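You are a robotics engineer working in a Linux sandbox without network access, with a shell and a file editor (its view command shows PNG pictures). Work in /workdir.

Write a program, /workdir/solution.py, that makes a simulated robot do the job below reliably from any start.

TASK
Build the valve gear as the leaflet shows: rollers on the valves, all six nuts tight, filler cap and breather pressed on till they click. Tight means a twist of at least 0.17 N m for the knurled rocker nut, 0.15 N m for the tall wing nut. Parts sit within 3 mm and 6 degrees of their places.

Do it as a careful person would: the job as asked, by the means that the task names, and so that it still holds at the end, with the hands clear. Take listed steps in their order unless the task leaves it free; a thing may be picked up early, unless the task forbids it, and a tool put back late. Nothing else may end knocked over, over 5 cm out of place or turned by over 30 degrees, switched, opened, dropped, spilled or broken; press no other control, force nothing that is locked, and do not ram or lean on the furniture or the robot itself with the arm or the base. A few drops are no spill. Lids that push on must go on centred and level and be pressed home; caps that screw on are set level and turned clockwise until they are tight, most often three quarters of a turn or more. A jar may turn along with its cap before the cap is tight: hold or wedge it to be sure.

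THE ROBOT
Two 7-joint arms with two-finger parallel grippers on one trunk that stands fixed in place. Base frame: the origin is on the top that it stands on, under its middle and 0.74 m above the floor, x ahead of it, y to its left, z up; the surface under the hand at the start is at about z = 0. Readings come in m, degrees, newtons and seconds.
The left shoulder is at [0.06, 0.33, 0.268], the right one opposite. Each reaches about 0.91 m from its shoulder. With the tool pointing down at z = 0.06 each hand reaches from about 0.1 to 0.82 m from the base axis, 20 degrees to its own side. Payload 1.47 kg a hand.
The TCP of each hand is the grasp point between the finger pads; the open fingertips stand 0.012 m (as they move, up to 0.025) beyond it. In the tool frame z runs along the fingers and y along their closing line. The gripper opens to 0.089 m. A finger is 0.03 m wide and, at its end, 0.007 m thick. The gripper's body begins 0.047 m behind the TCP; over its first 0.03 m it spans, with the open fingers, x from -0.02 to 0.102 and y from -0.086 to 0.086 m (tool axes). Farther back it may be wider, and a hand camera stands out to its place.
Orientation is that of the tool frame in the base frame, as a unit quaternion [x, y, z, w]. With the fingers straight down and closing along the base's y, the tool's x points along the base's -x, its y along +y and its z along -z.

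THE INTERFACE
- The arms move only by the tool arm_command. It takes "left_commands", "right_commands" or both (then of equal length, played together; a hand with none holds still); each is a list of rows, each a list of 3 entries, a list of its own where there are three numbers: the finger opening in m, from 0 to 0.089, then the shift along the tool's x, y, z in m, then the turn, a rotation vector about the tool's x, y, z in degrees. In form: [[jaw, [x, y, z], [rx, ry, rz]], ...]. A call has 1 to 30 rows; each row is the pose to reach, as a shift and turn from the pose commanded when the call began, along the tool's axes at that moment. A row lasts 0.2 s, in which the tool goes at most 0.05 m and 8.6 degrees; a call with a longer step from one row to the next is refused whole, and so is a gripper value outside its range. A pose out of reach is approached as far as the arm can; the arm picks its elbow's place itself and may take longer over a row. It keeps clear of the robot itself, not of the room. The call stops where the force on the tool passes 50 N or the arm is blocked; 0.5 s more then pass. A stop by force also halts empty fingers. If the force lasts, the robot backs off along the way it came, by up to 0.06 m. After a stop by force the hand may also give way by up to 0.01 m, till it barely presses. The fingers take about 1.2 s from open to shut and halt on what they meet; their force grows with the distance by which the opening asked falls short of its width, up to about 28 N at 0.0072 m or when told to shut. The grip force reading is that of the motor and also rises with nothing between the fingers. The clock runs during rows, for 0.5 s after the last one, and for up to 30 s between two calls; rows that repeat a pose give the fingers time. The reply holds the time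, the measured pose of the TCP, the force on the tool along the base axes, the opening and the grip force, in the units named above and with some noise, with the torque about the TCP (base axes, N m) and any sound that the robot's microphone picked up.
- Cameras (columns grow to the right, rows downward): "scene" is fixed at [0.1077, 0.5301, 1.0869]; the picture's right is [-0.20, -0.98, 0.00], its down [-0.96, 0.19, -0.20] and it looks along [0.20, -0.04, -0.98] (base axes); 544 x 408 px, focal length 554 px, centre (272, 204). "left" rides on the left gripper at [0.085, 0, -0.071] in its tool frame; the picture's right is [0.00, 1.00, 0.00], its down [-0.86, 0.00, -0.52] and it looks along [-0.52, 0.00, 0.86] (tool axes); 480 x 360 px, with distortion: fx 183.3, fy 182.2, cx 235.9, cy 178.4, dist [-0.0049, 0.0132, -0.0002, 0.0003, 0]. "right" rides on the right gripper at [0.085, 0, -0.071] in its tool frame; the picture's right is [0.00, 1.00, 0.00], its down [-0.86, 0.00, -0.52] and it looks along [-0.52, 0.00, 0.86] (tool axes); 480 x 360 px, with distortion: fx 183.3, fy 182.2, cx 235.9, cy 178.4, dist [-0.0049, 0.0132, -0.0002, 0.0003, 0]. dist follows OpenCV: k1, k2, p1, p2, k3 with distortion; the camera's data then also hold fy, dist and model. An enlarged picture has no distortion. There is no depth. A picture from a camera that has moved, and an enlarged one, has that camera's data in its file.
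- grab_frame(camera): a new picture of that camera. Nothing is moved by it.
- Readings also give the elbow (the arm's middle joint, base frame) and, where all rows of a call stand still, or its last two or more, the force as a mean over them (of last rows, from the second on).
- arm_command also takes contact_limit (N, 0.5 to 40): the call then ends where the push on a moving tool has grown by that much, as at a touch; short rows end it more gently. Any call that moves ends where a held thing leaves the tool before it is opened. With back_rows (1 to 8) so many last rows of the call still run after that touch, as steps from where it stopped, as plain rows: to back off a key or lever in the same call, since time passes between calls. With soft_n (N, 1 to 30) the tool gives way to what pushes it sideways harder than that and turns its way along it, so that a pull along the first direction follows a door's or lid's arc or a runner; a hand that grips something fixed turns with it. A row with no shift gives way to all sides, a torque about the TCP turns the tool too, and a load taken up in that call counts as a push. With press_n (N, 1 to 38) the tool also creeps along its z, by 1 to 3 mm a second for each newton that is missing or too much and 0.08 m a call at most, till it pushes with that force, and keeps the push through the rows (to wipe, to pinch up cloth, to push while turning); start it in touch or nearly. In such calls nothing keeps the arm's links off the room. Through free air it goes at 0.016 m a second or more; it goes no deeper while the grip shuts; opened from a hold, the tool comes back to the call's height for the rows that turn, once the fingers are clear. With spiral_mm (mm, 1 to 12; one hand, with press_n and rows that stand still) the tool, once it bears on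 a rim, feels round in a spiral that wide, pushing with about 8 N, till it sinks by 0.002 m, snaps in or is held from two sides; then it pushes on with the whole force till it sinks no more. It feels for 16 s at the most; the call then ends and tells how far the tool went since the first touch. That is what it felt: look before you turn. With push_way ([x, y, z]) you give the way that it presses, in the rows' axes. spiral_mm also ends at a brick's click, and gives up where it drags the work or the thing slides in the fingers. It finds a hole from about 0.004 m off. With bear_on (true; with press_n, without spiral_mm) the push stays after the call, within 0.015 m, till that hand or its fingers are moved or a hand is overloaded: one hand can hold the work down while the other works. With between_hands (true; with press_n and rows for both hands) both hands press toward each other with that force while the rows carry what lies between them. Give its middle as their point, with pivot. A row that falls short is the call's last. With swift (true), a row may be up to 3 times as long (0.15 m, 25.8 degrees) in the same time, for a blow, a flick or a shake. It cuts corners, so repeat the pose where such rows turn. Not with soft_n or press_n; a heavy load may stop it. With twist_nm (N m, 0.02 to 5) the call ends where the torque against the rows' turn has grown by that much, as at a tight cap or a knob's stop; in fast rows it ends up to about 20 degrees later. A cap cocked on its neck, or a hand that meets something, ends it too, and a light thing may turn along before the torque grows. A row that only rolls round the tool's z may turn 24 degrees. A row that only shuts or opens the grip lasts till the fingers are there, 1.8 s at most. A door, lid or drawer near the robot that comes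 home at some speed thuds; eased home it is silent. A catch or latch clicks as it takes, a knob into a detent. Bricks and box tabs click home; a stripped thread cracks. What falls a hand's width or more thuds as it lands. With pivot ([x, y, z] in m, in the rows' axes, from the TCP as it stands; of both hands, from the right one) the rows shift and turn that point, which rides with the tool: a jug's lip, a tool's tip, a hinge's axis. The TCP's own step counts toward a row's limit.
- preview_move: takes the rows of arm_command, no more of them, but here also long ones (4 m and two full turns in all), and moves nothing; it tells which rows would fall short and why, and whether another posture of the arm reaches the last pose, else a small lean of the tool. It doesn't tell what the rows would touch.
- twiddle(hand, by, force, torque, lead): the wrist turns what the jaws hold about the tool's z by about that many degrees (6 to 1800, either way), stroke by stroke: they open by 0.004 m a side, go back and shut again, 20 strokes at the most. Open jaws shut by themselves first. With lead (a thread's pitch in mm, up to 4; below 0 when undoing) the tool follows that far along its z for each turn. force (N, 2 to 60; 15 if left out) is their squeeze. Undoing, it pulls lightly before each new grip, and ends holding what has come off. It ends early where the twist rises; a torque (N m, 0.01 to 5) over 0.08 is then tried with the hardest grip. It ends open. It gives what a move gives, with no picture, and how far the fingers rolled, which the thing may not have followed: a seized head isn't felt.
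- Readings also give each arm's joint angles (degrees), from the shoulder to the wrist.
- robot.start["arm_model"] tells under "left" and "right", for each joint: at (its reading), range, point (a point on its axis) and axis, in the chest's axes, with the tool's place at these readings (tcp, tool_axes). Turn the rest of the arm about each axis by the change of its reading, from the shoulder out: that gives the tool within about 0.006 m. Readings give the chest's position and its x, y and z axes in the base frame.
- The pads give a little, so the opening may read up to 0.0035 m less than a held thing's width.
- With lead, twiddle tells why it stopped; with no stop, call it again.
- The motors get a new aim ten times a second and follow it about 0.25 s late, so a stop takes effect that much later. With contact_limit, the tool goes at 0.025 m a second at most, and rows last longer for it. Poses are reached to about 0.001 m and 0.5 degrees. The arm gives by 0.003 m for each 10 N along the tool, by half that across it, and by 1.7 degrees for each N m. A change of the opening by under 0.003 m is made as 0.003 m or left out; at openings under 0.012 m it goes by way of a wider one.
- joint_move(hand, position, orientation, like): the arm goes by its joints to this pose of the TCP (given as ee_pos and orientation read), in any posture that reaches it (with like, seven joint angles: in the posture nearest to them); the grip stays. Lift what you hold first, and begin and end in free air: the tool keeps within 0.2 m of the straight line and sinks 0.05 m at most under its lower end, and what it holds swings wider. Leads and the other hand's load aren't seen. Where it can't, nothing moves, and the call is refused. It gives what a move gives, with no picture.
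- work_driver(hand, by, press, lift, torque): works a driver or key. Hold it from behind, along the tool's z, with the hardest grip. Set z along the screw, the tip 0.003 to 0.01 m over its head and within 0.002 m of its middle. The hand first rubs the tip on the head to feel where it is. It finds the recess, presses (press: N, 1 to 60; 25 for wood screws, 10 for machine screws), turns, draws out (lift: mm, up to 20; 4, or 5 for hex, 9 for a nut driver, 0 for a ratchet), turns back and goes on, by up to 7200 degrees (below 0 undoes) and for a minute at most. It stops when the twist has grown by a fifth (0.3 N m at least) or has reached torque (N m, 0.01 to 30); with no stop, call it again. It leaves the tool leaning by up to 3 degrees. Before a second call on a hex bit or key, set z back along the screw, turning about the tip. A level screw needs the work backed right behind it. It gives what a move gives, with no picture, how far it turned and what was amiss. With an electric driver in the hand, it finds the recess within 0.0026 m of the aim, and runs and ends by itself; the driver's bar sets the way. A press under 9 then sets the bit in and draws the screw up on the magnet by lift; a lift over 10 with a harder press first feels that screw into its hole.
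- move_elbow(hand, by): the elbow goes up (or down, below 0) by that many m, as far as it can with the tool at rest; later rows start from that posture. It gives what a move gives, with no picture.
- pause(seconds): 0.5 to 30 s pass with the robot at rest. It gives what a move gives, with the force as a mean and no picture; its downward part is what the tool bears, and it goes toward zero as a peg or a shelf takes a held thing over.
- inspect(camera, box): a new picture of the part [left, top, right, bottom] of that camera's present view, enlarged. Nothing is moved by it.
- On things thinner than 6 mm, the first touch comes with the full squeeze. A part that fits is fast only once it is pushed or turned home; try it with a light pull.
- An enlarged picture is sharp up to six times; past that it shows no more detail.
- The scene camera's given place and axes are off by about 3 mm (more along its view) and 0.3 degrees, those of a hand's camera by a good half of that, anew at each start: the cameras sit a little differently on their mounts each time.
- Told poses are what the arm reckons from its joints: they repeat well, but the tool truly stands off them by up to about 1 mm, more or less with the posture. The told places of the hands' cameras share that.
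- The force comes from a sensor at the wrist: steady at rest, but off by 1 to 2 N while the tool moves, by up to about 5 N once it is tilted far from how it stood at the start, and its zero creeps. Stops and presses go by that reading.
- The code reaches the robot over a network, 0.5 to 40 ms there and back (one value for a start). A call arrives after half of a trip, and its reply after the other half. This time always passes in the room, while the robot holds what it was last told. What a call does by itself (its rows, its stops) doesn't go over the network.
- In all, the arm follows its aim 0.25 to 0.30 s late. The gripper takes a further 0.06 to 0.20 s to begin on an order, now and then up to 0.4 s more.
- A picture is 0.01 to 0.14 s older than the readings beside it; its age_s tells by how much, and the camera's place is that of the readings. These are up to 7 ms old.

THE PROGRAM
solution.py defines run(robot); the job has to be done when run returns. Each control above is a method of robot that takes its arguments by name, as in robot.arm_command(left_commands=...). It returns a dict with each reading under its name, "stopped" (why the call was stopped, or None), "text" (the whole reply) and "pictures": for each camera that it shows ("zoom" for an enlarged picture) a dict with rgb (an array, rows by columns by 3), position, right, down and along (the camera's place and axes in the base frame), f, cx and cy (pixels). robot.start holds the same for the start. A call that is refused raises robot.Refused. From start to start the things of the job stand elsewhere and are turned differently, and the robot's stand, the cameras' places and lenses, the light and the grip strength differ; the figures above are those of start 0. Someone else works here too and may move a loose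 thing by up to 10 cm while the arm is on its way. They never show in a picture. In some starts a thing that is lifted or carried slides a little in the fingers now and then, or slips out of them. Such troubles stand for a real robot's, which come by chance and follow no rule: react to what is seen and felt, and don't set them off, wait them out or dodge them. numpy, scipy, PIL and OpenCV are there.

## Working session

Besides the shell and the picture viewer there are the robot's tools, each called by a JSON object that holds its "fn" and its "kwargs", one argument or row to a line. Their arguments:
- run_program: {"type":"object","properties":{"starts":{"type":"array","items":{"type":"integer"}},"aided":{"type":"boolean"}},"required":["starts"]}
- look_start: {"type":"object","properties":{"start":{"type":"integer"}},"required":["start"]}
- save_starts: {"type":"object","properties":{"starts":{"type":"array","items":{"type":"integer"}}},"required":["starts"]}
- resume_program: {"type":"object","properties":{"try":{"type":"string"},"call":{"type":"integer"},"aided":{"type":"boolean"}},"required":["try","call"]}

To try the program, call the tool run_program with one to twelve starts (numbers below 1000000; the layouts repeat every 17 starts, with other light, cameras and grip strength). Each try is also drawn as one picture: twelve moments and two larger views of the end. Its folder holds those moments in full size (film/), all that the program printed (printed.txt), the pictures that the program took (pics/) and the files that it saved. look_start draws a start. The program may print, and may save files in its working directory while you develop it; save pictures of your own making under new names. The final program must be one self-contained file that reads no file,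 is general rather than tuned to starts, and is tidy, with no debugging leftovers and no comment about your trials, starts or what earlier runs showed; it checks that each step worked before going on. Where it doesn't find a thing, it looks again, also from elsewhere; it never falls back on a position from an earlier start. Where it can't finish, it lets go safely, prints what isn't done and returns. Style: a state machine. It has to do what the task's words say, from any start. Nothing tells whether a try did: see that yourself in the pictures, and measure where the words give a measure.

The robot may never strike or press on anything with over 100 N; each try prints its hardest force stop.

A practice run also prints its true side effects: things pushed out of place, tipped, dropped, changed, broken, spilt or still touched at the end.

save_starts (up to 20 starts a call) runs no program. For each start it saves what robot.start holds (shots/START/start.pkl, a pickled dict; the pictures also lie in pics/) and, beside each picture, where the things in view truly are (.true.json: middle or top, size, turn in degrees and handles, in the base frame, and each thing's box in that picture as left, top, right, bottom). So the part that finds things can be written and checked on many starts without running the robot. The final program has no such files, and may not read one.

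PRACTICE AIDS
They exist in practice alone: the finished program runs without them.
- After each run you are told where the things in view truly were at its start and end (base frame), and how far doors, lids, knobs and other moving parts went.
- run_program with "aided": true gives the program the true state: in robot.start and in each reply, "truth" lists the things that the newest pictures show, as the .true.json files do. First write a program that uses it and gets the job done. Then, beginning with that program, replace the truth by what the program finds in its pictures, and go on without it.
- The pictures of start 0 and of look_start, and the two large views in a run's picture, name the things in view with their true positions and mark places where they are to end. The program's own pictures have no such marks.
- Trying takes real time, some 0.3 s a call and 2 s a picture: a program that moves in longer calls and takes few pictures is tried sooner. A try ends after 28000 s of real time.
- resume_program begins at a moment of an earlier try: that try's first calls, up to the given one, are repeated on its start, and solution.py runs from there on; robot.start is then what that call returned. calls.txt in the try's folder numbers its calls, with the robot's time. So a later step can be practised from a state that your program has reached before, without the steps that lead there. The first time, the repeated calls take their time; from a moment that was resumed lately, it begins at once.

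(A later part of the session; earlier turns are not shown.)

{"fn": "run_program", "kwargs": {
  "starts": [34,35,36,37,38,39,40,41,42,43,44,45],
  "aided": true
}}

```text
start 34: the program ran to its end; ended at 242 s after 155 calls; force stops 0; side effects: none; picture: runs/020_start34/film.png
truly, at the start (base frame, m): pushrod middle [0.326, 0.33, 0.039], turned -90.0 degrees; rocker arm middle [0.149, 0.518, 0.01], turned 73.0 degrees; pushrod middle [0.326, 0.29, 0.039], turned -90.0 degrees; rocker arm middle [0.169, 0.434, 0.01], turned 106.0 degrees; pushrod middle [0.326, 0.25, 0.039], turned -90.0 degrees; rocker arm middle [0.347, 0.757, 0.018], turned -178.0 degrees; pushrod middle [0.326, 0.21, 0.039], turned -90.0 degrees; rocker arm middle [0.16, 0.661, 0.01], turned -102.0 degrees; pushrod guide middle [0.419, 0.496, 0.005], turned -39.0 degrees; pushrod guide middle [0.485, 0.507, 0.005], turned -98.0 degrees; cork gasket middle [0.45, 0.677, 0.014], turned -90.0 degrees; clear rocker cover middle [0.449, 0.33, 0.043], turned 81.0 degrees; knurled rocker nut middle [0.165, 0.588, 0.008], turned -62.0 degrees; knurled rocker nut middle [0.124, 0.716, 0.008], turned -72.0 degrees; knurled rocker nut middle [0.277, 0.734, 0.012], turned -64.0 degrees; knurled rocker nut middle [0.274, 0.68, 0.012], turned 73.0 degrees
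truly, at the end (base frame, m): pushrod middle [0.326, 0.33, 0.039], turned -90.0 degrees; rocker arm middle [0.149, 0.518, 0.01], turned 73.0 degrees; pushrod middle [0.326, 0.29, 0.039], turned -90.0 degrees; rocker arm middle [0.169, 0.434, 0.01], turned 106.0 degrees; pushrod middle [0.326, 0.25, 0.039], turned -90.0 degrees; rocker arm middle [0.347, 0.757, 0.018], turned -178.0 degrees; pushrod middle [0.326, 0.21, 0.039], turned -90.0 degrees; rocker arm middle [0.16, 0.661, 0.01], turned -102.0 degrees; pushrod guide middle [0.419, 0.496, 0.005], turned -39.0 degrees; pushrod guide middle [0.485, 0.507, 0.005], turned -98.0 degrees; cork gasket middle [0.45, 0.677, 0.014], turned -90.0 degrees; clear rocker cover middle [0.291, 0.493, 0.093], turned -90.0 degrees; knurled rocker nut middle [0.165, 0.588, 0.008], turned -62.0 degrees; knurled rocker nut middle [0.124, 0.716, 0.008], turned -72.0 degrees; knurled rocker nut middle [0.277, 0.734, 0.012], turned -64.0 degrees; knurled rocker nut middle [0.274, 0.68, 0.012], turned 73.0 degrees

start 35: the program ran to its end; ended at 301 s after 190 calls; force stops 0; side effects: none; picture: runs/020_start35/film.png
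truly, at the start (base frame, m): pushrod middle [0.326, 0.231, 0.039], turned -90.0 degrees; rocker arm middle [0.295, 0.718, 0.01], turned -92.0 degrees; pushrod middle [0.326, 0.191, 0.039], turned -90.0 degrees; rocker arm middle [0.117, 0.477, 0.01], turned -42.0 degrees; pushrod middle [0.326, 0.151, 0.039], turned -90.0 degrees; rocker arm middle [0.273, 0.643, 0.014], turned -26.0 degrees; pushrod middle [0.326, 0.111, 0.039], turned -90.0 degrees; rocker arm middle [0.145, 0.717, 0.01], turned -107.0 degrees; pushrod guide middle [0.135, 0.243, 0.005], turned -96.0 degrees; pushrod guide middle [0.386, 0.439, 0.005], turned 122.0 degrees; cork gasket middle [0.424, 0.613, 0.01], turned -84.0 degrees; clear rocker cover middle [0.448, 0.2, 0.043], turned -87.0 degrees; knurled rocker nut middle [0.054, 0.604, 0.008], turned -79.0 degrees; knurled rocker nut middle [0.419, 0.356, 0.008], turned -93.0 degrees; knurled rocker nut middle [0.164, 0.309, 0.008], turned 62.0 degrees; knurled rocker nut middle [0.183, 0.398, 0.008], turned -103.0 degrees
truly, at the end (base frame, m): pushrod middle [0.326, 0.231, 0.039], turned -90.0 degrees; rocker arm middle [0.295, 0.718, 0.01], turned -92.0 degrees; pushrod middle [0.326, 0.191, 0.039], turned -90.0 degrees; rocker arm middle [0.117, 0.477, 0.01], turned -42.0 degrees; pushrod middle [0.326, 0.151, 0.039], turned -90.0 degrees; rocker arm middle [0.273, 0.643, 0.014], turned -26.0 degrees; pushrod middle [0.326, 0.111, 0.039], turned -90.0 degrees; rocker arm middle [0.145, 0.717, 0.01], turned -107.0 degrees; pushrod guide middle [0.135, 0.243, 0.005], turned -96.0 degrees; pushrod guide middle [0.386, 0.439, 0.005], turned 122.0 degrees; cork gasket middle [0.424, 0.613, 0.01], turned -84.0 degrees; clear rocker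 cover middle [0.29, 0.392, 0.093], turned -90.0 degrees; knurled rocker nut middle [0.054, 0.604, 0.008], turned -79.0 degrees; knurled rocker nut middle [0.419, 0.356, 0.008], turned -93.0 degrees; knurled rocker nut middle [0.164, 0.309, 0.008], turned 62.0 degrees; knurled rocker nut middle [0.183, 0.398, 0.008], turned -103.0 degrees

start 36: the program ran to its end; ended at 257 s after 170 calls; force stops 0; side effects: none; picture: runs/020_start36/film.png
truly, at the start (base frame, m): pushrod middle [0.276, -0.119, 0.039], turned -90.0 degrees; rocker arm middle [0.277, 0.358, 0.01], turned -94.0 degrees; pushrod middle [0.276, -0.159, 0.039], turned -90.0 degrees; rocker arm middle [0.17, 0.225, 0.013], turned -75.0 degrees; pushrod middle [0.276, -0.199, 0.039], turned -90.0 degrees; rocker arm middle [0.129, -0.033, 0.01], turned -75.0 degrees; pushrod middle [0.276, -0.239, 0.039], turned -90.0 degrees; pushrod guide middle [0.364, 0.035, 0.005], turned 7.0 degrees; pushrod guide middle [0.475, -0.232, 0.005], turned 86.0 degrees; cork gasket middle [0.4, 0.228, 0.014], turned -90.0 degrees; clear rocker cover middle [0.352, -0.117, 0.043], turned 94.0 degrees; knurled rocker nut middle [0.385, 0.079, 0.008], turned -38.0 degrees; knurled rocker nut middle [0.175, 0.277, 0.012], turned 60.0 degrees; knurled rocker nut middle [0.167, 0.335, 0.008], turned -95.0 degrees; tall wing nut middle [0.204, -0.124, 0.062], turned -90.0 degrees; tall wing nut middle [0.204, -0.234, 0.062], turned -90.0 degrees
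truly, at the end (base frame, m): pushrod middle [0.276, -0.119, 0.039], turned -90.0 degrees; rocker arm middle [0.277, 0.358, 0.01], turned -94.0 degrees; pushrod middle [0.276, -0.159, 0.039], turned -90.0 degrees; rocker arm middle [0.17, 0.225, 0.013], turned -75.0 degrees; pushrod middle [0.276, -0.199, 0.039], turned -90.0 degrees; rocker arm middle [0.129, -0.033, 0.01], turned -75.0 degrees; pushrod middle [0.276, -0.239, 0.039], turned -90.0 degrees; rocker arm middle [0.098, 0.131, 0.01], turned -65.0 degrees; pushrod guide middle [0.364, 0.035, 0.005], turned 7.0 degrees; pushrod guide middle [0.475, -0.232, 0.005], turned 86.0 degrees; cork gasket middle [0.4, 0.228, 0.014], turned -90.0 degrees; clear rocker cover middle [0.24, 0.043, 0.093], turned -90.0 degrees; knurled rocker nut middle [0.385, 0.079, 0.008], turned -38.0 degrees; knurled rocker nut middle [0.175, 0.277, 0.012], turned 60.0 degrees; knurled rocker nut middle [0.017, 0.099, 0.008], turned 54.0 degrees; knurled rocker nut middle [0.167, 0.335, 0.008], turned -95.0 degrees

start 37: the program ran to its end; ended at 257 s after 111 calls; force stops 0; side effects: none; picture: runs/020_start37/film.png
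truly, at the start (base frame, m): pushrod middle [0.326, 0.331, 0.039], turned -90.0 degrees; rocker arm middle [0.281, 0.738, 0.017], turned -81.0 degrees; pushrod middle [0.326, 0.291, 0.039], turned -90.0 degrees; rocker arm middle [0.127, 0.668, 0.01], turned 58.0 degrees; pushrod middle [0.326, 0.251, 0.039], turned -90.0 degrees; rocker arm middle [0.342, 0.618, 0.013], turned -108.0 degrees; pushrod middle [0.326, 0.211, 0.039], turned -90.0 degrees; rocker arm middle [0.156, 0.764, 0.01], turned 42.0 degrees; pushrod guide middle [0.379, 0.499, 0.005], turned -157.0 degrees; pushrod guide middle [0.473, 0.514, 0.005], turned -66.0 degrees; cork gasket middle [0.45, 0.678, 0.014], turned -90.0 degrees; clear rocker cover middle [0.431, 0.335, 0.043], turned -82.0 degrees; knurled rocker nut middle [0.368, 0.549, 0.008], turned -126.0 degrees; knurled rocker nut middle [0.075, 0.567, 0.008], turned -60.0 degrees; knurled rocker nut middle [0.173, 0.511, 0.008], turned -45.0 degrees; knurled rocker nut middle [0.402, 0.815, 0.008], turned -80.0 degrees
truly, at the end (base frame, m): pushrod middle [0.326, 0.331, 0.039], turned -90.0 degrees; rocker arm middle [0.281, 0.738, 0.017], turned -81.0 degrees; pushrod middle [0.326, 0.291, 0.039], turned -90.0 degrees; rocker arm middle [0.127, 0.668, 0.01], turned 58.0 degrees; pushrod middle [0.326, 0.251, 0.039], turned -90.0 degrees; rocker arm middle [0.342, 0.618, 0.013], turned -108.0 degrees; pushrod middle [0.326, 0.211, 0.039], turned -90.0 degrees; rocker arm middle [0.156, 0.764, 0.01], turned 42.0 degrees; pushrod guide middle [0.379, 0.499, 0.005], turned -157.0 degrees; pushrod guide middle [0.473, 0.514, 0.005], turned -66.0 degrees; cork gasket middle [0.45, 0.678, 0.014], turned -90.0 degrees; clear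 rocker cover middle [0.29, 0.493, 0.093], turned -90.0 degrees; knurled rocker nut middle [0.368, 0.549, 0.008], turned -126.0 degrees; knurled rocker nut middle [0.075, 0.567, 0.008], turned -60.0 degrees; knurled rocker nut middle [0.173, 0.511, 0.008], turned -45.0 degrees; knurled rocker nut middle [0.402, 0.815, 0.008], turned -80.0 degrees
Not done: breather (1), filler cap (1)

start 38: the program ran to its end; ended at 386 s after 449 calls; force stops 0; side effects: twin filler is still touched; picture: runs/020_start38/film.png
truly, at the start (base frame, m): pushrod middle [0.276, 0.28, 0.039], turned -90.0 degrees; rocker arm middle [0.113, 0.696, 0.01], turned 74.0 degrees; pushrod middle [0.276, 0.24, 0.039], turned -90.0 degrees; rocker arm middle [0.191, 0.761, 0.01], turned 86.0 degrees; pushrod middle [0.276, 0.2, 0.039], turned -90.0 degrees; rocker arm middle [0.411, 0.417, 0.011], turned -110.0 degrees; pushrod middle [0.276, 0.16, 0.039], turned -90.0 degrees; rocker arm middle [0.068, 0.502, 0.01], turned 109.0 degrees; pushrod guide middle [0.359, 0.441, 0.005], turned -116.0 degrees; pushrod guide middle [0.437, 0.42, 0.005], turned -117.0 degrees; cork gasket middle [0.392, 0.575, 0.01], turned 79.0 degrees; clear rocker cover middle [0.412, 0.253, 0.043], turned -90.0 degrees; knurled rocker nut middle [0.33, 0.725, 0.011], turned 90.0 degrees; knurled rocker nut middle [0.125, 0.401, 0.008], turned -99.0 degrees; knurled rocker nut middle [0.302, 0.442, 0.008], turned 173.0 degrees; knurled rocker nut middle [0.049, 0.591, 0.008], turned 157.0 degrees
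truly, at the end (base frame, m): pushrod middle [0.276, 0.28, 0.039], turned -90.0 degrees; rocker arm middle [0.113, 0.696, 0.01], turned 74.0 degrees; pushrod middle [0.276, 0.24, 0.039], turned -90.0 degrees; rocker arm middle [0.191, 0.761, 0.01], turned 86.0 degrees; pushrod middle [0.276, 0.2, 0.039], turned -90.0 degrees; rocker arm middle [0.411, 0.417, 0.011], turned -110.0 degrees; pushrod middle [0.276, 0.16, 0.039], turned -90.0 degrees; rocker arm middle [0.068, 0.502, 0.01], turned 109.0 degrees; pushrod guide middle [0.359, 0.441, 0.005], turned -116.0 degrees; pushrod guide middle [0.437, 0.42, 0.005], turned -117.0 degrees; cork gasket middle [0.392, 0.575, 0.01], turned 79.0 degrees; clear rocker cover middle [0.241, 0.443, 0.093], turned -90.0 degrees; knurled rocker nut middle [0.33, 0.725, 0.011], turned 90.0 degrees; knurled rocker nut middle [0.125, 0.401, 0.008], turned -99.0 degrees; knurled rocker nut middle [0.302, 0.442, 0.008], turned 173.0 degrees; knurled rocker nut middle [0.049, 0.591, 0.008], turned 157.0 degrees
Not done: filler cap (1)

start 39: the program ran to its end; ended at 248 s after 152 calls; force stops 0; side effects: none; picture: runs/020_start39/film.png
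truly, at the start (base frame, m): pushrod middle [0.326, 0.03, 0.039], turned -90.0 degrees; rocker arm middle [0.224, 0.223, 0.013], turned -19.0 degrees; pushrod middle [0.326, -0.01, 0.039], turned -90.0 degrees; rocker arm middle [0.328, 0.435, 0.018], turned -90.0 degrees; pushrod middle [0.326, -0.05, 0.039], turned -90.0 degrees; rocker arm middle [0.116, 0.237, 0.01], turned -57.0 degrees; pushrod middle [0.326, -0.09, 0.039], turned -90.0 degrees; rocker arm middle [0.089, 0.123, 0.01], turned -34.0 degrees; pushrod guide middle [0.461, 0.208, 0.005], turned -2.0 degrees; pushrod guide middle [0.375, 0.238, 0.005], turned 175.0 degrees; cork gasket middle [0.45, 0.377, 0.014], turned -90.0 degrees; clear rocker cover middle [0.439, 0.035, 0.043], turned -91.0 degrees; knurled rocker nut middle [0.276, 0.384, 0.012], turned 23.0 degrees; knurled rocker nut middle [0.366, 0.186, 0.008], turned 67.0 degrees; knurled rocker nut middle [0.181, 0.378, 0.008], turned 175.0 degrees; tall wing nut middle [0.254, 0.025, 0.062], turned -90.0 degrees
truly, at the end (base frame, m): pushrod middle [0.326, 0.03, 0.039], turned -90.0 degrees; rocker arm middle [0.224, 0.223, 0.013], turned -19.0 degrees; pushrod middle [0.326, -0.01, 0.039], turned -90.0 degrees; rocker arm middle [0.328, 0.435, 0.018], turned -90.0 degrees; pushrod middle [0.326, -0.05, 0.039], turned -90.0 degrees; rocker arm middle [0.116, 0.237, 0.01], turned -57.0 degrees; pushrod middle [0.326, -0.09, 0.039], turned -90.0 degrees; rocker arm middle [0.089, 0.123, 0.01], turned -34.0 degrees; pushrod guide middle [0.461, 0.208, 0.005], turned -2.0 degrees; pushrod guide middle [0.375, 0.238, 0.005], turned 175.0 degrees; cork gasket middle [0.45, 0.377, 0.014], turned -90.0 degrees; clear rocker cover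 middle [0.291, 0.193, 0.093], turned -90.0 degrees; knurled rocker nut middle [0.276, 0.384, 0.012], turned 23.0 degrees; knurled rocker nut middle [0.366, 0.186, 0.008], turned 67.0 degrees; knurled rocker nut middle [0.148, 0.486, 0.008], turned -113.0 degrees; knurled rocker nut middle [0.181, 0.378, 0.008], turned 175.0 degrees

start 40: the program ran to its end; ended at 302 s after 190 calls; force stops 0; side effects: none; picture: runs/020_start40/film.png
truly, at the start (base frame, m): pushrod middle [0.326, 0.23, 0.039], turned -90.0 degrees; rocker arm middle [0.35, 0.696, 0.013], turned -179.0 degrees; pushrod middle [0.326, 0.19, 0.039], turned -90.0 degrees; rocker arm middle [0.155, 0.692, 0.01], turned -39.0 degrees; pushrod middle [0.326, 0.15, 0.039], turned -90.0 degrees; rocker arm middle [0.134, 0.527, 0.01], turned -136.0 degrees; pushrod middle [0.326, 0.11, 0.039], turned -90.0 degrees; rocker arm middle [0.266, 0.531, 0.012], turned 79.0 degrees; pushrod guide middle [0.187, 0.305, 0.005], turned 141.0 degrees; pushrod guide middle [0.491, 0.419, 0.005], turned 56.0 degrees; cork gasket middle [0.45, 0.577, 0.014], turned -90.0 degrees; clear rocker cover middle [0.426, 0.177, 0.043], turned -76.0 degrees; knurled rocker nut middle [0.333, 0.523, 0.008], turned -83.0 degrees; knurled rocker nut middle [0.141, 0.629, 0.008], turned -49.0 degrees; knurled rocker nut middle [0.267, 0.586, 0.012], turned -87.0 degrees; knurled rocker nut middle [0.365, 0.478, 0.008], turned 90.0 degrees
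truly, at the end (base frame, m): rocker arm middle [0.35, 0.696, 0.013], turned -179.0 degrees; pushrod middle [0.326, 0.19, 0.039], turned -90.0 degrees; rocker arm middle [0.155, 0.692, 0.01], turned -39.0 degrees; pushrod middle [0.326, 0.15, 0.039], turned -90.0 degrees; rocker arm middle [0.134, 0.527, 0.01], turned -136.0 degrees; pushrod middle [0.326, 0.11, 0.039], turned -90.0 degrees; rocker arm middle [0.266, 0.531, 0.012], turned 79.0 degrees; pushrod guide middle [0.187, 0.305, 0.005], turned 141.0 degrees; pushrod guide middle [0.491, 0.419, 0.005], turned 56.0 degrees; cork gasket middle [0.45, 0.577, 0.014], turned -90.0 degrees; clear rocker cover middle [0.291, 0.393, 0.093], turned -90.0 degrees; knurled rocker nut middle [0.333, 0.523, 0.008], turned -83.0 degrees; knurled rocker nut middle [0.141, 0.629, 0.008], turned -49.0 degrees; knurled rocker nut middle [0.267, 0.586, 0.012], turned -87.0 degrees; knurled rocker nut middle [0.365, 0.478, 0.008], turned 90.0 degrees; tall wing nut middle [0.254, 0.225, 0.062], turned -90.0 degrees

start 41: the program ran to its end; ended at 265 s after 160 calls; force stops 0; side effects: none; picture: runs/020_start41/film.png
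truly, at the start (base frame, m): pushrod middle [0.326, 0.23, 0.039], turned -90.0 degrees; rocker arm middle [0.364, 0.573, 0.014], turned 149.0 degrees; pushrod middle [0.326, 0.19, 0.039], turned -90.0 degrees; rocker arm middle [0.275, 0.596, 0.016], turned -89.0 degrees; pushrod middle [0.326, 0.15, 0.039], turned -90.0 degrees; rocker arm middle [0.454, 0.352, 0.01], turned -107.0 degrees; pushrod middle [0.326, 0.11, 0.039], turned -90.0 degrees; rocker arm middle [0.461, 0.424, 0.01], turned -41.0 degrees; pushrod guide middle [0.384, 0.422, 0.005], turned -10.0 degrees; pushrod guide middle [0.143, 0.459, 0.005], turned 151.0 degrees; cork gasket middle [0.45, 0.577, 0.014], turned -90.0 degrees; clear rocker cover middle [0.409, 0.203, 0.043], turned -95.0 degrees; knurled rocker nut middle [0.153, 0.643, 0.008], turned -180.0 degrees; knurled rocker nut middle [0.242, 0.663, 0.012], turned 14.0 degrees; knurled rocker nut middle [0.178, 0.525, 0.008], turned 34.0 degrees; knurled rocker nut middle [0.161, 0.366, 0.008], turned -149.0 degrees
truly, at the end (base frame, m): pushrod middle [0.326, 0.23, 0.039], turned -90.0 degrees; rocker arm middle [0.364, 0.573, 0.014], turned 149.0 degrees; pushrod middle [0.326, 0.19, 0.039], turned -90.0 degrees; rocker arm middle [0.275, 0.596, 0.016], turned -89.0 degrees; pushrod middle [0.326, 0.15, 0.039], turned -90.0 degrees; rocker arm middle [0.454, 0.352, 0.01], turned -107.0 degrees; pushrod middle [0.326, 0.11, 0.039], turned -90.0 degrees; rocker arm middle [0.461, 0.424, 0.01], turned -41.0 degrees; pushrod guide middle [0.384, 0.422, 0.005], turned -10.0 degrees; pushrod guide middle [0.143, 0.459, 0.005], turned 151.0 degrees; cork gasket middle [0.45, 0.577, 0.014], turned -90.0 degrees; clear rocker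 cover middle [0.29, 0.393, 0.093], turned -90.0 degrees; knurled rocker nut middle [0.153, 0.643, 0.008], turned -180.0 degrees; knurled rocker nut middle [0.242, 0.663, 0.012], turned 14.0 degrees; knurled rocker nut middle [0.178, 0.525, 0.008], turned 34.0 degrees; knurled rocker nut middle [0.161, 0.366, 0.008], turned -149.0 degrees

start 42: the program ran to its end; ended at 351 s after 225 calls; force stops 0; side effects: none; picture: runs/020_start42/film.png
truly, at the start (base frame, m): pushrod middle [0.326, 0.131, 0.039], turned -90.0 degrees; rocker arm middle [0.37, 0.624, 0.01], turned 89.0 degrees; pushrod middle [0.326, 0.091, 0.039], turned -90.0 degrees; rocker arm middle [0.183, 0.346, 0.01], turned -42.0 degrees; pushrod middle [0.326, 0.051, 0.039], turned -90.0 degrees; rocker arm middle [0.327, 0.495, 0.018], turned -90.0 degrees; pushrod middle [0.326, 0.011, 0.039], turned -90.0 degrees; rocker arm middle [0.306, 0.425, 0.014], turned -161.0 degrees; pushrod guide middle [0.366, 0.345, 0.005], turned -103.0 degrees; pushrod guide middle [0.154, 0.262, 0.005], turned -167.0 degrees; cork gasket middle [0.45, 0.478, 0.014], turned -90.0 degrees; clear rocker cover middle [0.451, 0.097, 0.043], turned -88.0 degrees; knurled rocker nut middle [0.163, 0.625, 0.008], turned -113.0 degrees; knurled rocker nut middle [0.13, 0.505, 0.008], turned -136.0 degrees; knurled rocker nut middle [0.364, 0.555, 0.012], turned -117.0 degrees; knurled rocker nut middle [0.07, 0.418, 0.008], turned 21.0 degrees
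truly, at the end (base frame, m): pushrod middle [0.326, 0.131, 0.039], turned -90.0 degrees; rocker arm middle [0.37, 0.624, 0.01], turned 89.0 degrees; pushrod middle [0.326, 0.091, 0.039], turned -90.0 degrees; rocker arm middle [0.183, 0.346, 0.01], turned -42.0 degrees; pushrod middle [0.326, 0.051, 0.039], turned -90.0 degrees; rocker arm middle [0.327, 0.495, 0.018], turned -90.0 degrees; pushrod middle [0.326, 0.011, 0.039], turned -90.0 degrees; rocker arm middle [0.306, 0.425, 0.014], turned -161.0 degrees; pushrod guide middle [0.366, 0.345, 0.005], turned -103.0 degrees; pushrod guide middle [0.154, 0.262, 0.005], turned -167.0 degrees; cork gasket middle [0.45, 0.478, 0.014], turned -90.0 degrees; clear rocker cover middle [0.29, 0.293, 0.093], turned -90.0 degrees; knurled rocker nut middle [0.163, 0.625, 0.008], turned -113.0 degrees; knurled rocker nut middle [0.13, 0.505, 0.008], turned -136.0 degrees; knurled rocker nut middle [0.364, 0.555, 0.012], turned -117.0 degrees; knurled rocker nut middle [0.07, 0.418, 0.008], turned 21.0 degrees

start 43: the program ran to its end; ended at 261 s after 352 calls; force stops 0; side effects: twin breather is still touched; picture: runs/020_start43/film.png
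truly, at the start (base frame, m): pushrod middle [0.276, 0.381, 0.039], turned -90.0 degrees; rocker arm middle [0.053, 0.762, 0.01], turned -14.0 degrees; pushrod middle [0.276, 0.341, 0.039], turned -90.0 degrees; rocker arm middle [0.229, 0.805, 0.015], turned 101.0 degrees; pushrod middle [0.276, 0.301, 0.039], turned -90.0 degrees; rocker arm middle [0.326, 0.491, 0.01], turned -18.0 degrees; pushrod middle [0.276, 0.261, 0.039], turned -90.0 degrees; rocker arm middle [0.16, 0.558, 0.01], turned -79.0 degrees; pushrod guide middle [0.325, 0.619, 0.005], turned 107.0 degrees; pushrod guide middle [0.402, 0.518, 0.005], turned 26.0 degrees; cork gasket middle [0.4, 0.728, 0.014], turned -90.0 degrees; clear rocker cover middle [0.383, 0.328, 0.043], turned -81.0 degrees; knurled rocker nut middle [0.041, 0.59, 0.008], turned -139.0 degrees; knurled rocker nut middle [0.093, 0.567, 0.008], turned 57.0 degrees; knurled rocker nut middle [0.269, 0.668, 0.01], turned 170.0 degrees; knurled rocker nut middle [0.148, 0.865, 0.008], turned 79.0 degrees
truly, at the end (base frame, m): pushrod middle [0.276, 0.381, 0.039], turned -90.0 degrees; rocker arm middle [0.053, 0.762, 0.01], turned -14.0 degrees; rocker arm middle [0.229, 0.805, 0.015], turned 101.0 degrees; rocker arm middle [0.326, 0.491, 0.01], turned -18.0 degrees; rocker arm middle [0.16, 0.558, 0.01], turned -79.0 degrees; pushrod guide middle [0.325, 0.619, 0.005], turned 107.0 degrees; pushrod guide middle [0.402, 0.518, 0.005], turned 26.0 degrees; cork gasket middle [0.4, 0.728, 0.014], turned -90.0 degrees; clear rocker cover middle [0.24, 0.543, 0.093], turned -90.0 degrees; knurled rocker nut middle [0.041, 0.59, 0.008], turned -139.0 degrees; knurled rocker nut middle [0.093, 0.567, 0.008], turned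 57.0 degrees; knurled rocker nut middle [0.269, 0.668, 0.01], turned 170.0 degrees; knurled rocker nut middle [0.148, 0.865, 0.008], turned 79.0 degrees; tall wing nut middle [0.204, 0.376, 0.062], turned -90.0 degrees; tall wing nut middle [0.204, 0.266, 0.062], turned -90.0 degrees; oil filler cap middle [0.221, 0.319, 0.03], turned -81.0 degrees
Not done: breather (1), filler cap (1)

start 44: the program ran to its end; ended at 180 s after 114 calls; force stops 0; side effects: none; picture: runs/020_start44/film.png
truly, at the start (base frame, m): pushrod middle [0.326, 0.33, 0.039], turned -90.0 degrees; rocker arm middle [0.369, 0.833, 0.01], turned 96.0 degrees; pushrod middle [0.326, 0.29, 0.039], turned -90.0 degrees; rocker arm middle [0.116, 0.781, 0.01], turned 77.0 degrees; pushrod middle [0.326, 0.25, 0.039], turned -90.0 degrees; rocker arm middle [0.285, 0.742, 0.016], turned -74.0 degrees; pushrod middle [0.326, 0.21, 0.039], turned -90.0 degrees; rocker arm middle [0.202, 0.58, 0.01], turned -23.0 degrees; pushrod guide middle [0.118, 0.574, 0.005], turned 54.0 degrees; pushrod guide middle [0.137, 0.465, 0.005], turned -77.0 degrees; cork gasket middle [0.45, 0.677, 0.014], turned -90.0 degrees; clear rocker cover middle [0.427, 0.385, 0.043], turned -81.0 degrees; knurled rocker nut middle [0.217, 0.682, 0.008], turned -91.0 degrees; knurled rocker nut middle [0.253, 0.826, 0.008], turned 104.0 degrees; knurled rocker nut middle [0.085, 0.668, 0.008], turned 124.0 degrees; knurled rocker nut middle [0.289, 0.629, 0.008], turned 83.0 degrees
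truly, at the end (base frame, m): pushrod middle [0.326, 0.33, 0.039], turned -90.0 degrees; rocker arm middle [0.369, 0.833, 0.01], turned 96.0 degrees; pushrod middle [0.326, 0.29, 0.039], turned -90.0 degrees; rocker arm middle [0.116, 0.781, 0.01], turned 77.0 degrees; pushrod middle [0.326, 0.25, 0.039], turned -90.0 degrees; rocker arm middle [0.285, 0.742, 0.016], turned -74.0 degrees; pushrod middle [0.326, 0.21, 0.039], turned -90.0 degrees; rocker arm middle [0.202, 0.58, 0.01], turned -23.0 degrees; pushrod guide middle [0.118, 0.574, 0.005], turned 54.0 degrees; pushrod guide middle [0.137, 0.465, 0.005], turned -77.0 degrees; cork gasket middle [0.45, 0.677, 0.014], turned -90.0 degrees; clear rocker cover middle [0.289, 0.492, 0.093], turned -90.0 degrees; knurled rocker nut middle [0.217, 0.682, 0.008], turned -91.0 degrees; knurled rocker nut middle [0.253, 0.826, 0.008], turned 104.0 degrees; knurled rocker nut middle [0.085, 0.668, 0.008], turned 124.0 degrees; knurled rocker nut middle [0.289, 0.629, 0.008], turned 83.0 degrees
Not done: breather (1), filler cap (1)

start 45: the program ran to its end; ended at 161 s after 239 calls; force stops 0; side effects: twin cover is still touched; picture: runs/020_start45/film.png
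truly, at the start (base frame, m): pushrod middle [0.276, 0.181, 0.039], turned -90.0 degrees; rocker arm middle [0.388, 0.664, 0.01], turned 106.0 degrees; pushrod middle [0.276, 0.141, 0.039], turned -90.0 degrees; rocker arm middle [0.162, 0.42, 0.01], turned 78.0 degrees; pushrod middle [0.276, 0.101, 0.039], turned -90.0 degrees; rocker arm middle [0.105, 0.525, 0.01], turned 71.0 degrees; pushrod middle [0.276, 0.061, 0.039], turned -90.0 degrees; rocker arm middle [0.299, 0.472, 0.01], turned 72.0 degrees; pushrod guide middle [0.398, 0.36, 0.005], turned 134.0 degrees; pushrod guide middle [0.316, 0.292, 0.005], turned -118.0 degrees; cork gasket middle [0.4, 0.528, 0.014], turned -90.0 degrees; clear rocker cover middle [0.4, 0.168, 0.043], turned -90.0 degrees; knurled rocker nut middle [0.501, 0.587, 0.008], turned 155.0 degrees; knurled rocker nut middle [0.322, 0.525, 0.009], turned 123.0 degrees; knurled rocker nut middle [0.134, 0.646, 0.008], turned -132.0 degrees; knurled rocker nut middle [0.082, 0.459, 0.008], turned -81.0 degrees
truly, at the end (base frame, m): pushrod middle [0.276, 0.181, 0.039], turned -90.0 degrees; rocker arm middle [0.388, 0.664, 0.01], turned 106.0 degrees; pushrod middle [0.276, 0.141, 0.039], turned -90.0 degrees; rocker arm middle [0.162, 0.42, 0.01], turned 78.0 degrees; pushrod middle [0.276, 0.101, 0.039], turned -90.0 degrees; rocker arm middle [0.105, 0.525, 0.01], turned 71.0 degrees; pushrod middle [0.276, 0.061, 0.039], turned -90.0 degrees; rocker arm middle [0.299, 0.472, 0.01], turned 72.0 degrees; pushrod guide middle [0.398, 0.36, 0.005], turned 134.0 degrees; pushrod guide middle [0.316, 0.292, 0.005], turned -118.0 degrees; cork gasket middle [0.4, 0.528, 0.014], turned -90.0 degrees; clear rocker cover middle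 [0.543, 0.096, 0.542], turned -122.0 degrees; knurled rocker nut middle [0.501, 0.587, 0.008], turned 155.0 degrees; knurled rocker nut middle [0.322, 0.525, 0.009], turned 123.0 degrees; knurled rocker nut middle [0.134, 0.646, 0.008], turned -132.0 degrees; knurled rocker nut middle [0.082, 0.459, 0.008], turned -81.0 degrees
Not done: cover (1), breather (1), filler cap (1)
```

```bash
cd /workdir; for s in 34 35 36 39; do echo == $s; grep -A40 "MEASURE 2 " runs/020_start$s/log.txt | grep -e examined -e lowered -e spiral -e press -e check -e TROUBLE -e gripped -e third| sed 's/stopped in row [0-9]* (left hand): the force on the tool changed by as much as was asked.*/TOUCH/; s/chest position.*//' | cut -c1-170; done; for s in 34 35 36 37 38 39 40 41 42 43 44 45; do echo $s $(grep TROUBLE runs/020_start$s/log.txt | sort | uniq -c | cut -c1-110) refused: $(grep -c ^refused runs/020_start$s/trace.txt); done
```

```text
== 34
  examined breather [125, 128] <(61.8,657.7,-0.6) yaw 1.0 tilt 4.7 m229 e0.73 t0.95> from (66.5,654.4,4.1) yaw 143.0 tilt 3.7
  third view 130 <(61.7,658.2,-0.8) yaw -2.6 tilt 4.8 m332 e0.72 t0.96>
  gripped 0.0249 [ 0.3 -0.1  1.1] [-0.5  0.4  0.5]
  lowered 0 to 9.4 [-0.7 -0.1  0.2] [-0.01, 0.03, 0.0] TOUCH
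  spiral to 1.5 01, 0.2678]
  press 15 0.7 [-5.  -2.1 14.6]  turn about the tool's z of: [360.0, -80.0] | 
  press 25 -0.3 [-10.2  -5.3  24.9] the tool's z of: [360.0, -80.0] | 
  press 35 -8.7 [-6.1 -8.5 29.5]  turn about the tool's z of: [360.0, -70.0] | 
  check 155 <(286.4,440.2,119.0) yaw -60.7 tilt 2.4 m25 e0.62 t0.34> [-4.1 -0.2  5. ] [ 0.8  2.2 -0.3]
  examined filler cap [157, 159] <(279.5,275.2,20.6) yaw -32.1 tilt 0.1 m402 e0.80 t0.99> from (279.3,274.9,20.2) yaw -6.8 tilt 1.4
  gripped 0.0376 [0.  0.2 0. ] [ 0.1 -0.1 -0.1]
  lowered 0 to 5.5 [0.1 0.2 0.5] [-0.06, -0.01, 0.0] TOUCH
  press 15 4.2 [-4.1 -1.3 13. ] he tool's z of: [310.0, -140.0] | 
== 35
  examined breather [146, 148] <(350.2,295.2,6.6) yaw -25.2 tilt 12.6 m165 e0.52 t0.90> from (354.5,283.9,19.8) yaw 83.7 tilt 5.0
  gripped 0.0252 [-0.1  0.1  0.7] [-0.4 -0.1  0. ]
  examined breather [167, 169] <(431.9,254.2,-1.4) yaw 12.1 tilt 5.2 m209 e0.70 t0.90> from (430.2,253.1,-0.7) yaw -150.1 tilt 0.1
  third view 171 <(430.1,253.4,-1.3) yaw -153.8 tilt 1.5 m316 e0.62 t0.92>
  gripped 0.0244 [-0.1 -0.1  0.4] [-0.2 -0.2  0.1]
  lowered 0 to 8.8 [ 0.4 -0.3 -0.4] [0.06, 0.05, 0.0] TOUCH
  press 15 -0.2 [-6.5  1.  15.1] he tool's z of: [250.0, -200.0] | 
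  press 25 -0.3 [-11.7   0.6  24.3] n about the tool's z of: [250.0, -200.0] | 
  press 35 -5.7 [-10.    0.2  31.5] n about the tool's z of: [240.0, -200.0] | 
  check 194 <(293.5,341.2,115.3) yaw -133.7 tilt 2.9 m113 e0.70 t0.83> [2.9 0.7 1.4] [ 1.5 -2.5  1. ]
  examined filler cap [196, 199] <(256.6,182.9,20.5) yaw -20.1 tilt 0.3 m404 e0.80 t0.99> from (257.9,183.3,19.0) yaw -166.3 tilt 8.0
  gripped 0.038 [-0.3 -0.3  0.1] [-0.1  0.3 -0.4]
  lowered 0 to 5.3 [-0.4 -0.2  0.4] [0.02, -0.03, -0.01] TOUCH
  press 15 3.6 [-8.7 -2.2 14.6] he tool's z of: [340.0, -130.0] | 
  press 25 -5.5 [-8.6 -4.7 18.1] turn about the tool's z of: [340.0, -130.0] | 
  press 35 -13.6 [-18.1  -7.1  36.1] n about the tool's z of: [330.0, -120.0] | 
== 36
  examined breather [134, 136] <(386.3,78.7,23.1) yaw -19.5 tilt 5.3v m76 e0.42 t0.72> from (389.7,77.1,1.4) yaw 162.5 tilt 9.0
  examined breather [139, 141] <(320.6,112.6,-0.4) yaw 4.0 tilt 5.2 m226 e0.72 t0.94> from (318.3,116.7,4.6) yaw -91.6 tilt 3.7
  third view 143 <(318.8,112.4,-0.6) yaw -174.2 tilt 1.7 m334 e0.64 t0.94>
  examined gasket [145, 148] <(399.6,227.2,11.7) yaw 179.9 tilt 0.9 m3235 e0.78 t0.99> from (403.1,225.8,9.3) yaw -0.1 tilt 1.4
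  gripped 0.0244 [0.1 0.2 0.9] [-0.1  0.2 -0. ]
  lowered 0 to 8.7 [ 0.  -0.1 -0.2] [0.01, 0.0, 0.0] TOUCH
  press 15 0.5 [-1.1  5.9 14.4] about the tool's z of: [230.0, -130.0] | 
  press 25 0.5 [-3.6 11.2 25.1] llow a turn about the tool's z of: [230.0, -130.0] | 
  press 35 -3.6 [-3.  13.9 32.8] llow a turn about the tool's z of: [230.0, -130.0] | 
  check 172 <(243.6,-10.1,118.2) yaw 165.2 tilt 2.0 m26 e0.66 t0.31> [ 3.9 -0.5  4. ] [ 0.4 -1.9  0.1]
  examined filler cap [174, 176] <(204.7,-175.5,21.3) yaw -23.0 tilt 0.1 m412 e0.84 t0.98> from (205.9,-175.5,21.7) yaw 7.6 tilt 0.2
  gripped 0.0376 [ 0.3 -0.4  0.4] [-0.5 -0.1  0. ]
  lowered 0 to 5.5 [0.  0.1 1.2] [0.03, 0.01, 0.0] TOUCH
  press 15 4.2 [-3.6  6.1 14.3] about the tool's z of: [210.0, -240.0] | 
  press 25 -4.8 [-3.2  3.4 18.4] llow a turn about the tool's z of: [200.0, -240.0] | 
  press 35 -14.2 [-9.9  8.6 36.8] llow a turn about the tool's z of: [200.0, -200.0] | 
== 39
  examined breather [121, 124] <(205.1,110.1,-0.2) yaw 11.7 tilt 4.4 m226 e0.73 t0.96> from (197.9,109.2,5.7) yaw -15.7 tilt 6.4
  third view 128 <(203.8,108.9,-0.4) yaw -138.5 tilt 1.5 m301 e0.57 t0.95>
  gripped 0.0249 [ 0.3  0.2 -0.1] [ 0.2 -0.3  0.5]
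  lowered 0 to 8.9 [-0.2  0.4 -0.2] [-0.02, 0.07, 0.03] TOUCH
  press 15 0.0 [-4.6  4.1 15.3] rn about the tool's z of: [160.0, -290.0] | 
  press 25 -0.8 [-8.1  7.3 23. ]  tool's z of: [160.0, -290.0] | 
  press 35 -10.8 [-13.2   6.6  29.5] rn about the tool's z of: [160.0, -290.0] | 
  check 152 <(289.7,136.9,114.8) yaw -120.7 tilt 4.2 m35 e0.62 t0.39> [-0.9 -3.   0.8] [-4.   1.3 -0.3]
  examined filler cap [154, 156] <(274.4,-33.6,20.6) yaw 8.9 tilt 0.1 m400 e0.78 t0.99> from (274.8,-33.1,21.2) yaw -0.7 tilt 1.0
  gripped 0.0377 [0.2 0.4 0. ] [0.1 0.5 0.3]
  lowered 0 to 4.9 [0.1 0.7 0.7] [-0.08, 0.05, 0.02] TOUCH
  press 15 3.1 [-6.8  4.7 14.4]  tool's z of: [170.0, -290.0] | 
  press 25 -5.9 [-9.6  1.1 18. ] rn about the tool's z of: [170.0, -280.0] | 
  press 35 -14.0 [-17.2   5.   37.5]  turn about the tool's z of: [170.0, -280.0] | 
34 refused: 0
35 refused: 0
36 refused: 0
37 14 TROUBLE PLAN no grasp reaches the breather refused: 0
38 10 TROUBLE FIT the joints find no way there 4 TROUBLE LAY_DOWN the joints find no way there refused: 219
39 refused: 0
40 refused: 0
41 refused: 0
42 refused: 3
43 10 TROUBLE FIT the joints find no way there 4 TROUBLE LAY_DOWN the joints find no way there refused: 212
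44 14 TROUBLE PICK no clear way leads there refused: 0
45 10 TROUBLE FIT the joints find no way there 4 TROUBLE LAY_DOWN there is no place to lay the cover refused: 136
```

```bash
cd /workdir && for s in 34 35; do echo == $s; grep -e press_n runs/020_start$s/trace.txt | sed 's/the wrist would.*//' | cut -c1-420; done; grep -h -i click runs/020_*/trace.txt runs/020_*/calls.txt | cut -c1-300 | head -5; grep "press 15" runs/020_start34/log.txt | tail -1 | cut -c1-900
```

```text
== 34
192.9 274 l n2 {'press_n': 8, 'spiral_mm': 3, 'push_way': [-0.003993944084782813, -0.006003915945176768, 0.9999740003639951]} (289.9,439.6,155.4) yaw -180.0 tilt 0.4v w0.0279 F[-0.2, 0.0, 0.7] T[-0.03, 0.03, 0.0] q[-44, -43, 20, 163, 15, 58, 142] the left tool went since the first touch: [-0.0005, -0.0009, -0.0078] | stopped in row 2 (left hand): it sank and bears again, or is held from two sides; the commanded pose 
194.7 277 l n6 {'press_n': 15} (291.4,440.3,154.7) yaw -180.0 tilt 0.5v w0.0279 F[-5.0, -2.1, 14.6] T[-0.09, 0.23, -0.01] q[-44, -42, 20, 163, 15, 58, 142] 
196.4 280 l n6 {'press_n': 25} (291.3,440.4,153.7) yaw 180.0 tilt 0.5v w0.0279 F[-10.2, -5.3, 24.9] T[-0.18, 0.12, 0.01] q[-44, -42, 20, 164, 15, 58, 142] heard: snap
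198.2 282 l n6 {'press_n': 35} (293.8,440.3,145.3) yaw 179.9 tilt 0.7v w0.0279 F[-6.1, -8.5, 29.5] T[-0.22, 0.09, 0.03] q[-44, -41, 20, 164, 16, 55, 142] 
233.6 317 l n6 {'press_n': 15} (290.9,492.8,154.1) yaw 119.8 tilt 0.3v w0.0376 F[-4.1, -1.3, 13.0] T[-0.1, 0.15, 0.05] q[-40, -33, 5, 160, 3, 53, 82] heard: snap
235.3 320 l n6 {'press_n': 25} (291.0,492.9,148.1) yaw 119.8 tilt 0.3v w0.0372 F[-9.0, -4.6, 22.9] T[-0.18, 0.26, 0.05] q[-40, -32, 5, 160, 3, 52, 82] 
237.1 323 l n6 {'press_n': 35} (291.2,493.2,136.9) yaw 119.8 tilt 0.1v w0.0367 F[-13.9, -8.0, 34.8] T[-0.24, 0.34, 0.0] q[-40, -31, 5, 161, 3, 49, 82] 
== 35
254.7 368 l n6 {'press_n': 15} (291.3,340.2,153.4) yaw 14.9 tilt 0.6v w0.028 F[-6.5, 1.0, 15.1] T[0.07, -0.05, -0.01] q[-2, -48, -1, 168, -1, 60, 13] heard: snap
256.4 371 l n6 {'press_n': 25} (291.4,340.3,153.3) yaw 15.1 tilt 0.5v w0.028 F[-11.7, 0.6, 24.3] T[0.08, 0.12, 0.02] q[-2, -48, -1, 168, -1, 60, 13] 
258.2 374 l n6 {'press_n': 35} (293.3,340.8,147.9) yaw 14.9 tilt 0.9v w0.028 F[-10.0, 0.2, 31.5] T[0.01, 0.15, 0.02] q[-2, -47, -1, 168, -1, 58, 13] 
292.2 409 l n6 {'press_n': 15} (290.2,393.1,153.5) yaw 119.9 tilt 0.4v w0.038 F[-8.7, -2.2, 14.6] T[0.0, 0.08, -0.01] q[-29, -46, 13, 166, 12, 60, 95] heard: snap
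294.0 412 l n6 {'press_n': 25} (290.4,393.0,144.4) yaw 119.8 tilt 0.5v w0.0376 F[-8.6, -4.7, 18.1] T[-0.04, 0.11, -0.05] q[-28, -45, 14, 167, 12, 57, 95] 
295.7 415 l n6 {'press_n': 35} (290.4,393.2,136.3) yaw 119.8 tilt 0.4v w0.0376 F[-18.1, -7.1, 36.1] T[-0.08, 0.32, -0.01] q[-28, -44, 14, 168, 12, 56, 95] 
  press 15 4.2 [-4.1 -1.3 13. ] he tool's z of: [310.0, -140.0] | chest position: [-0.0, 0.0001, 0.2678] | chest axes: [[1.0, 0.0, 0.0001], [0.0, 1.0, 0.0002], [-0.0001, -0.0002, 1.0]] | heard: snap ['stopped', 'text', 't', 'left_ee_pos', 'left_orientation', 'left_wrist_force', 'left_mean force', 'left_torque', 'left_width', 'left_grip_force', 'left_joint angles', 'left_elbow', 'right_ee_pos', 'right_orientation', 'right_wrist_force', 'right_mean force', 'right_torque', 'right_width', 'right_grip_force', 'right_joint angles', 'right_elbow', "left joints allow a turn about the tool's z of", 'chest position', 'chest axes', 'heard', 'truth', 'pictures']
```

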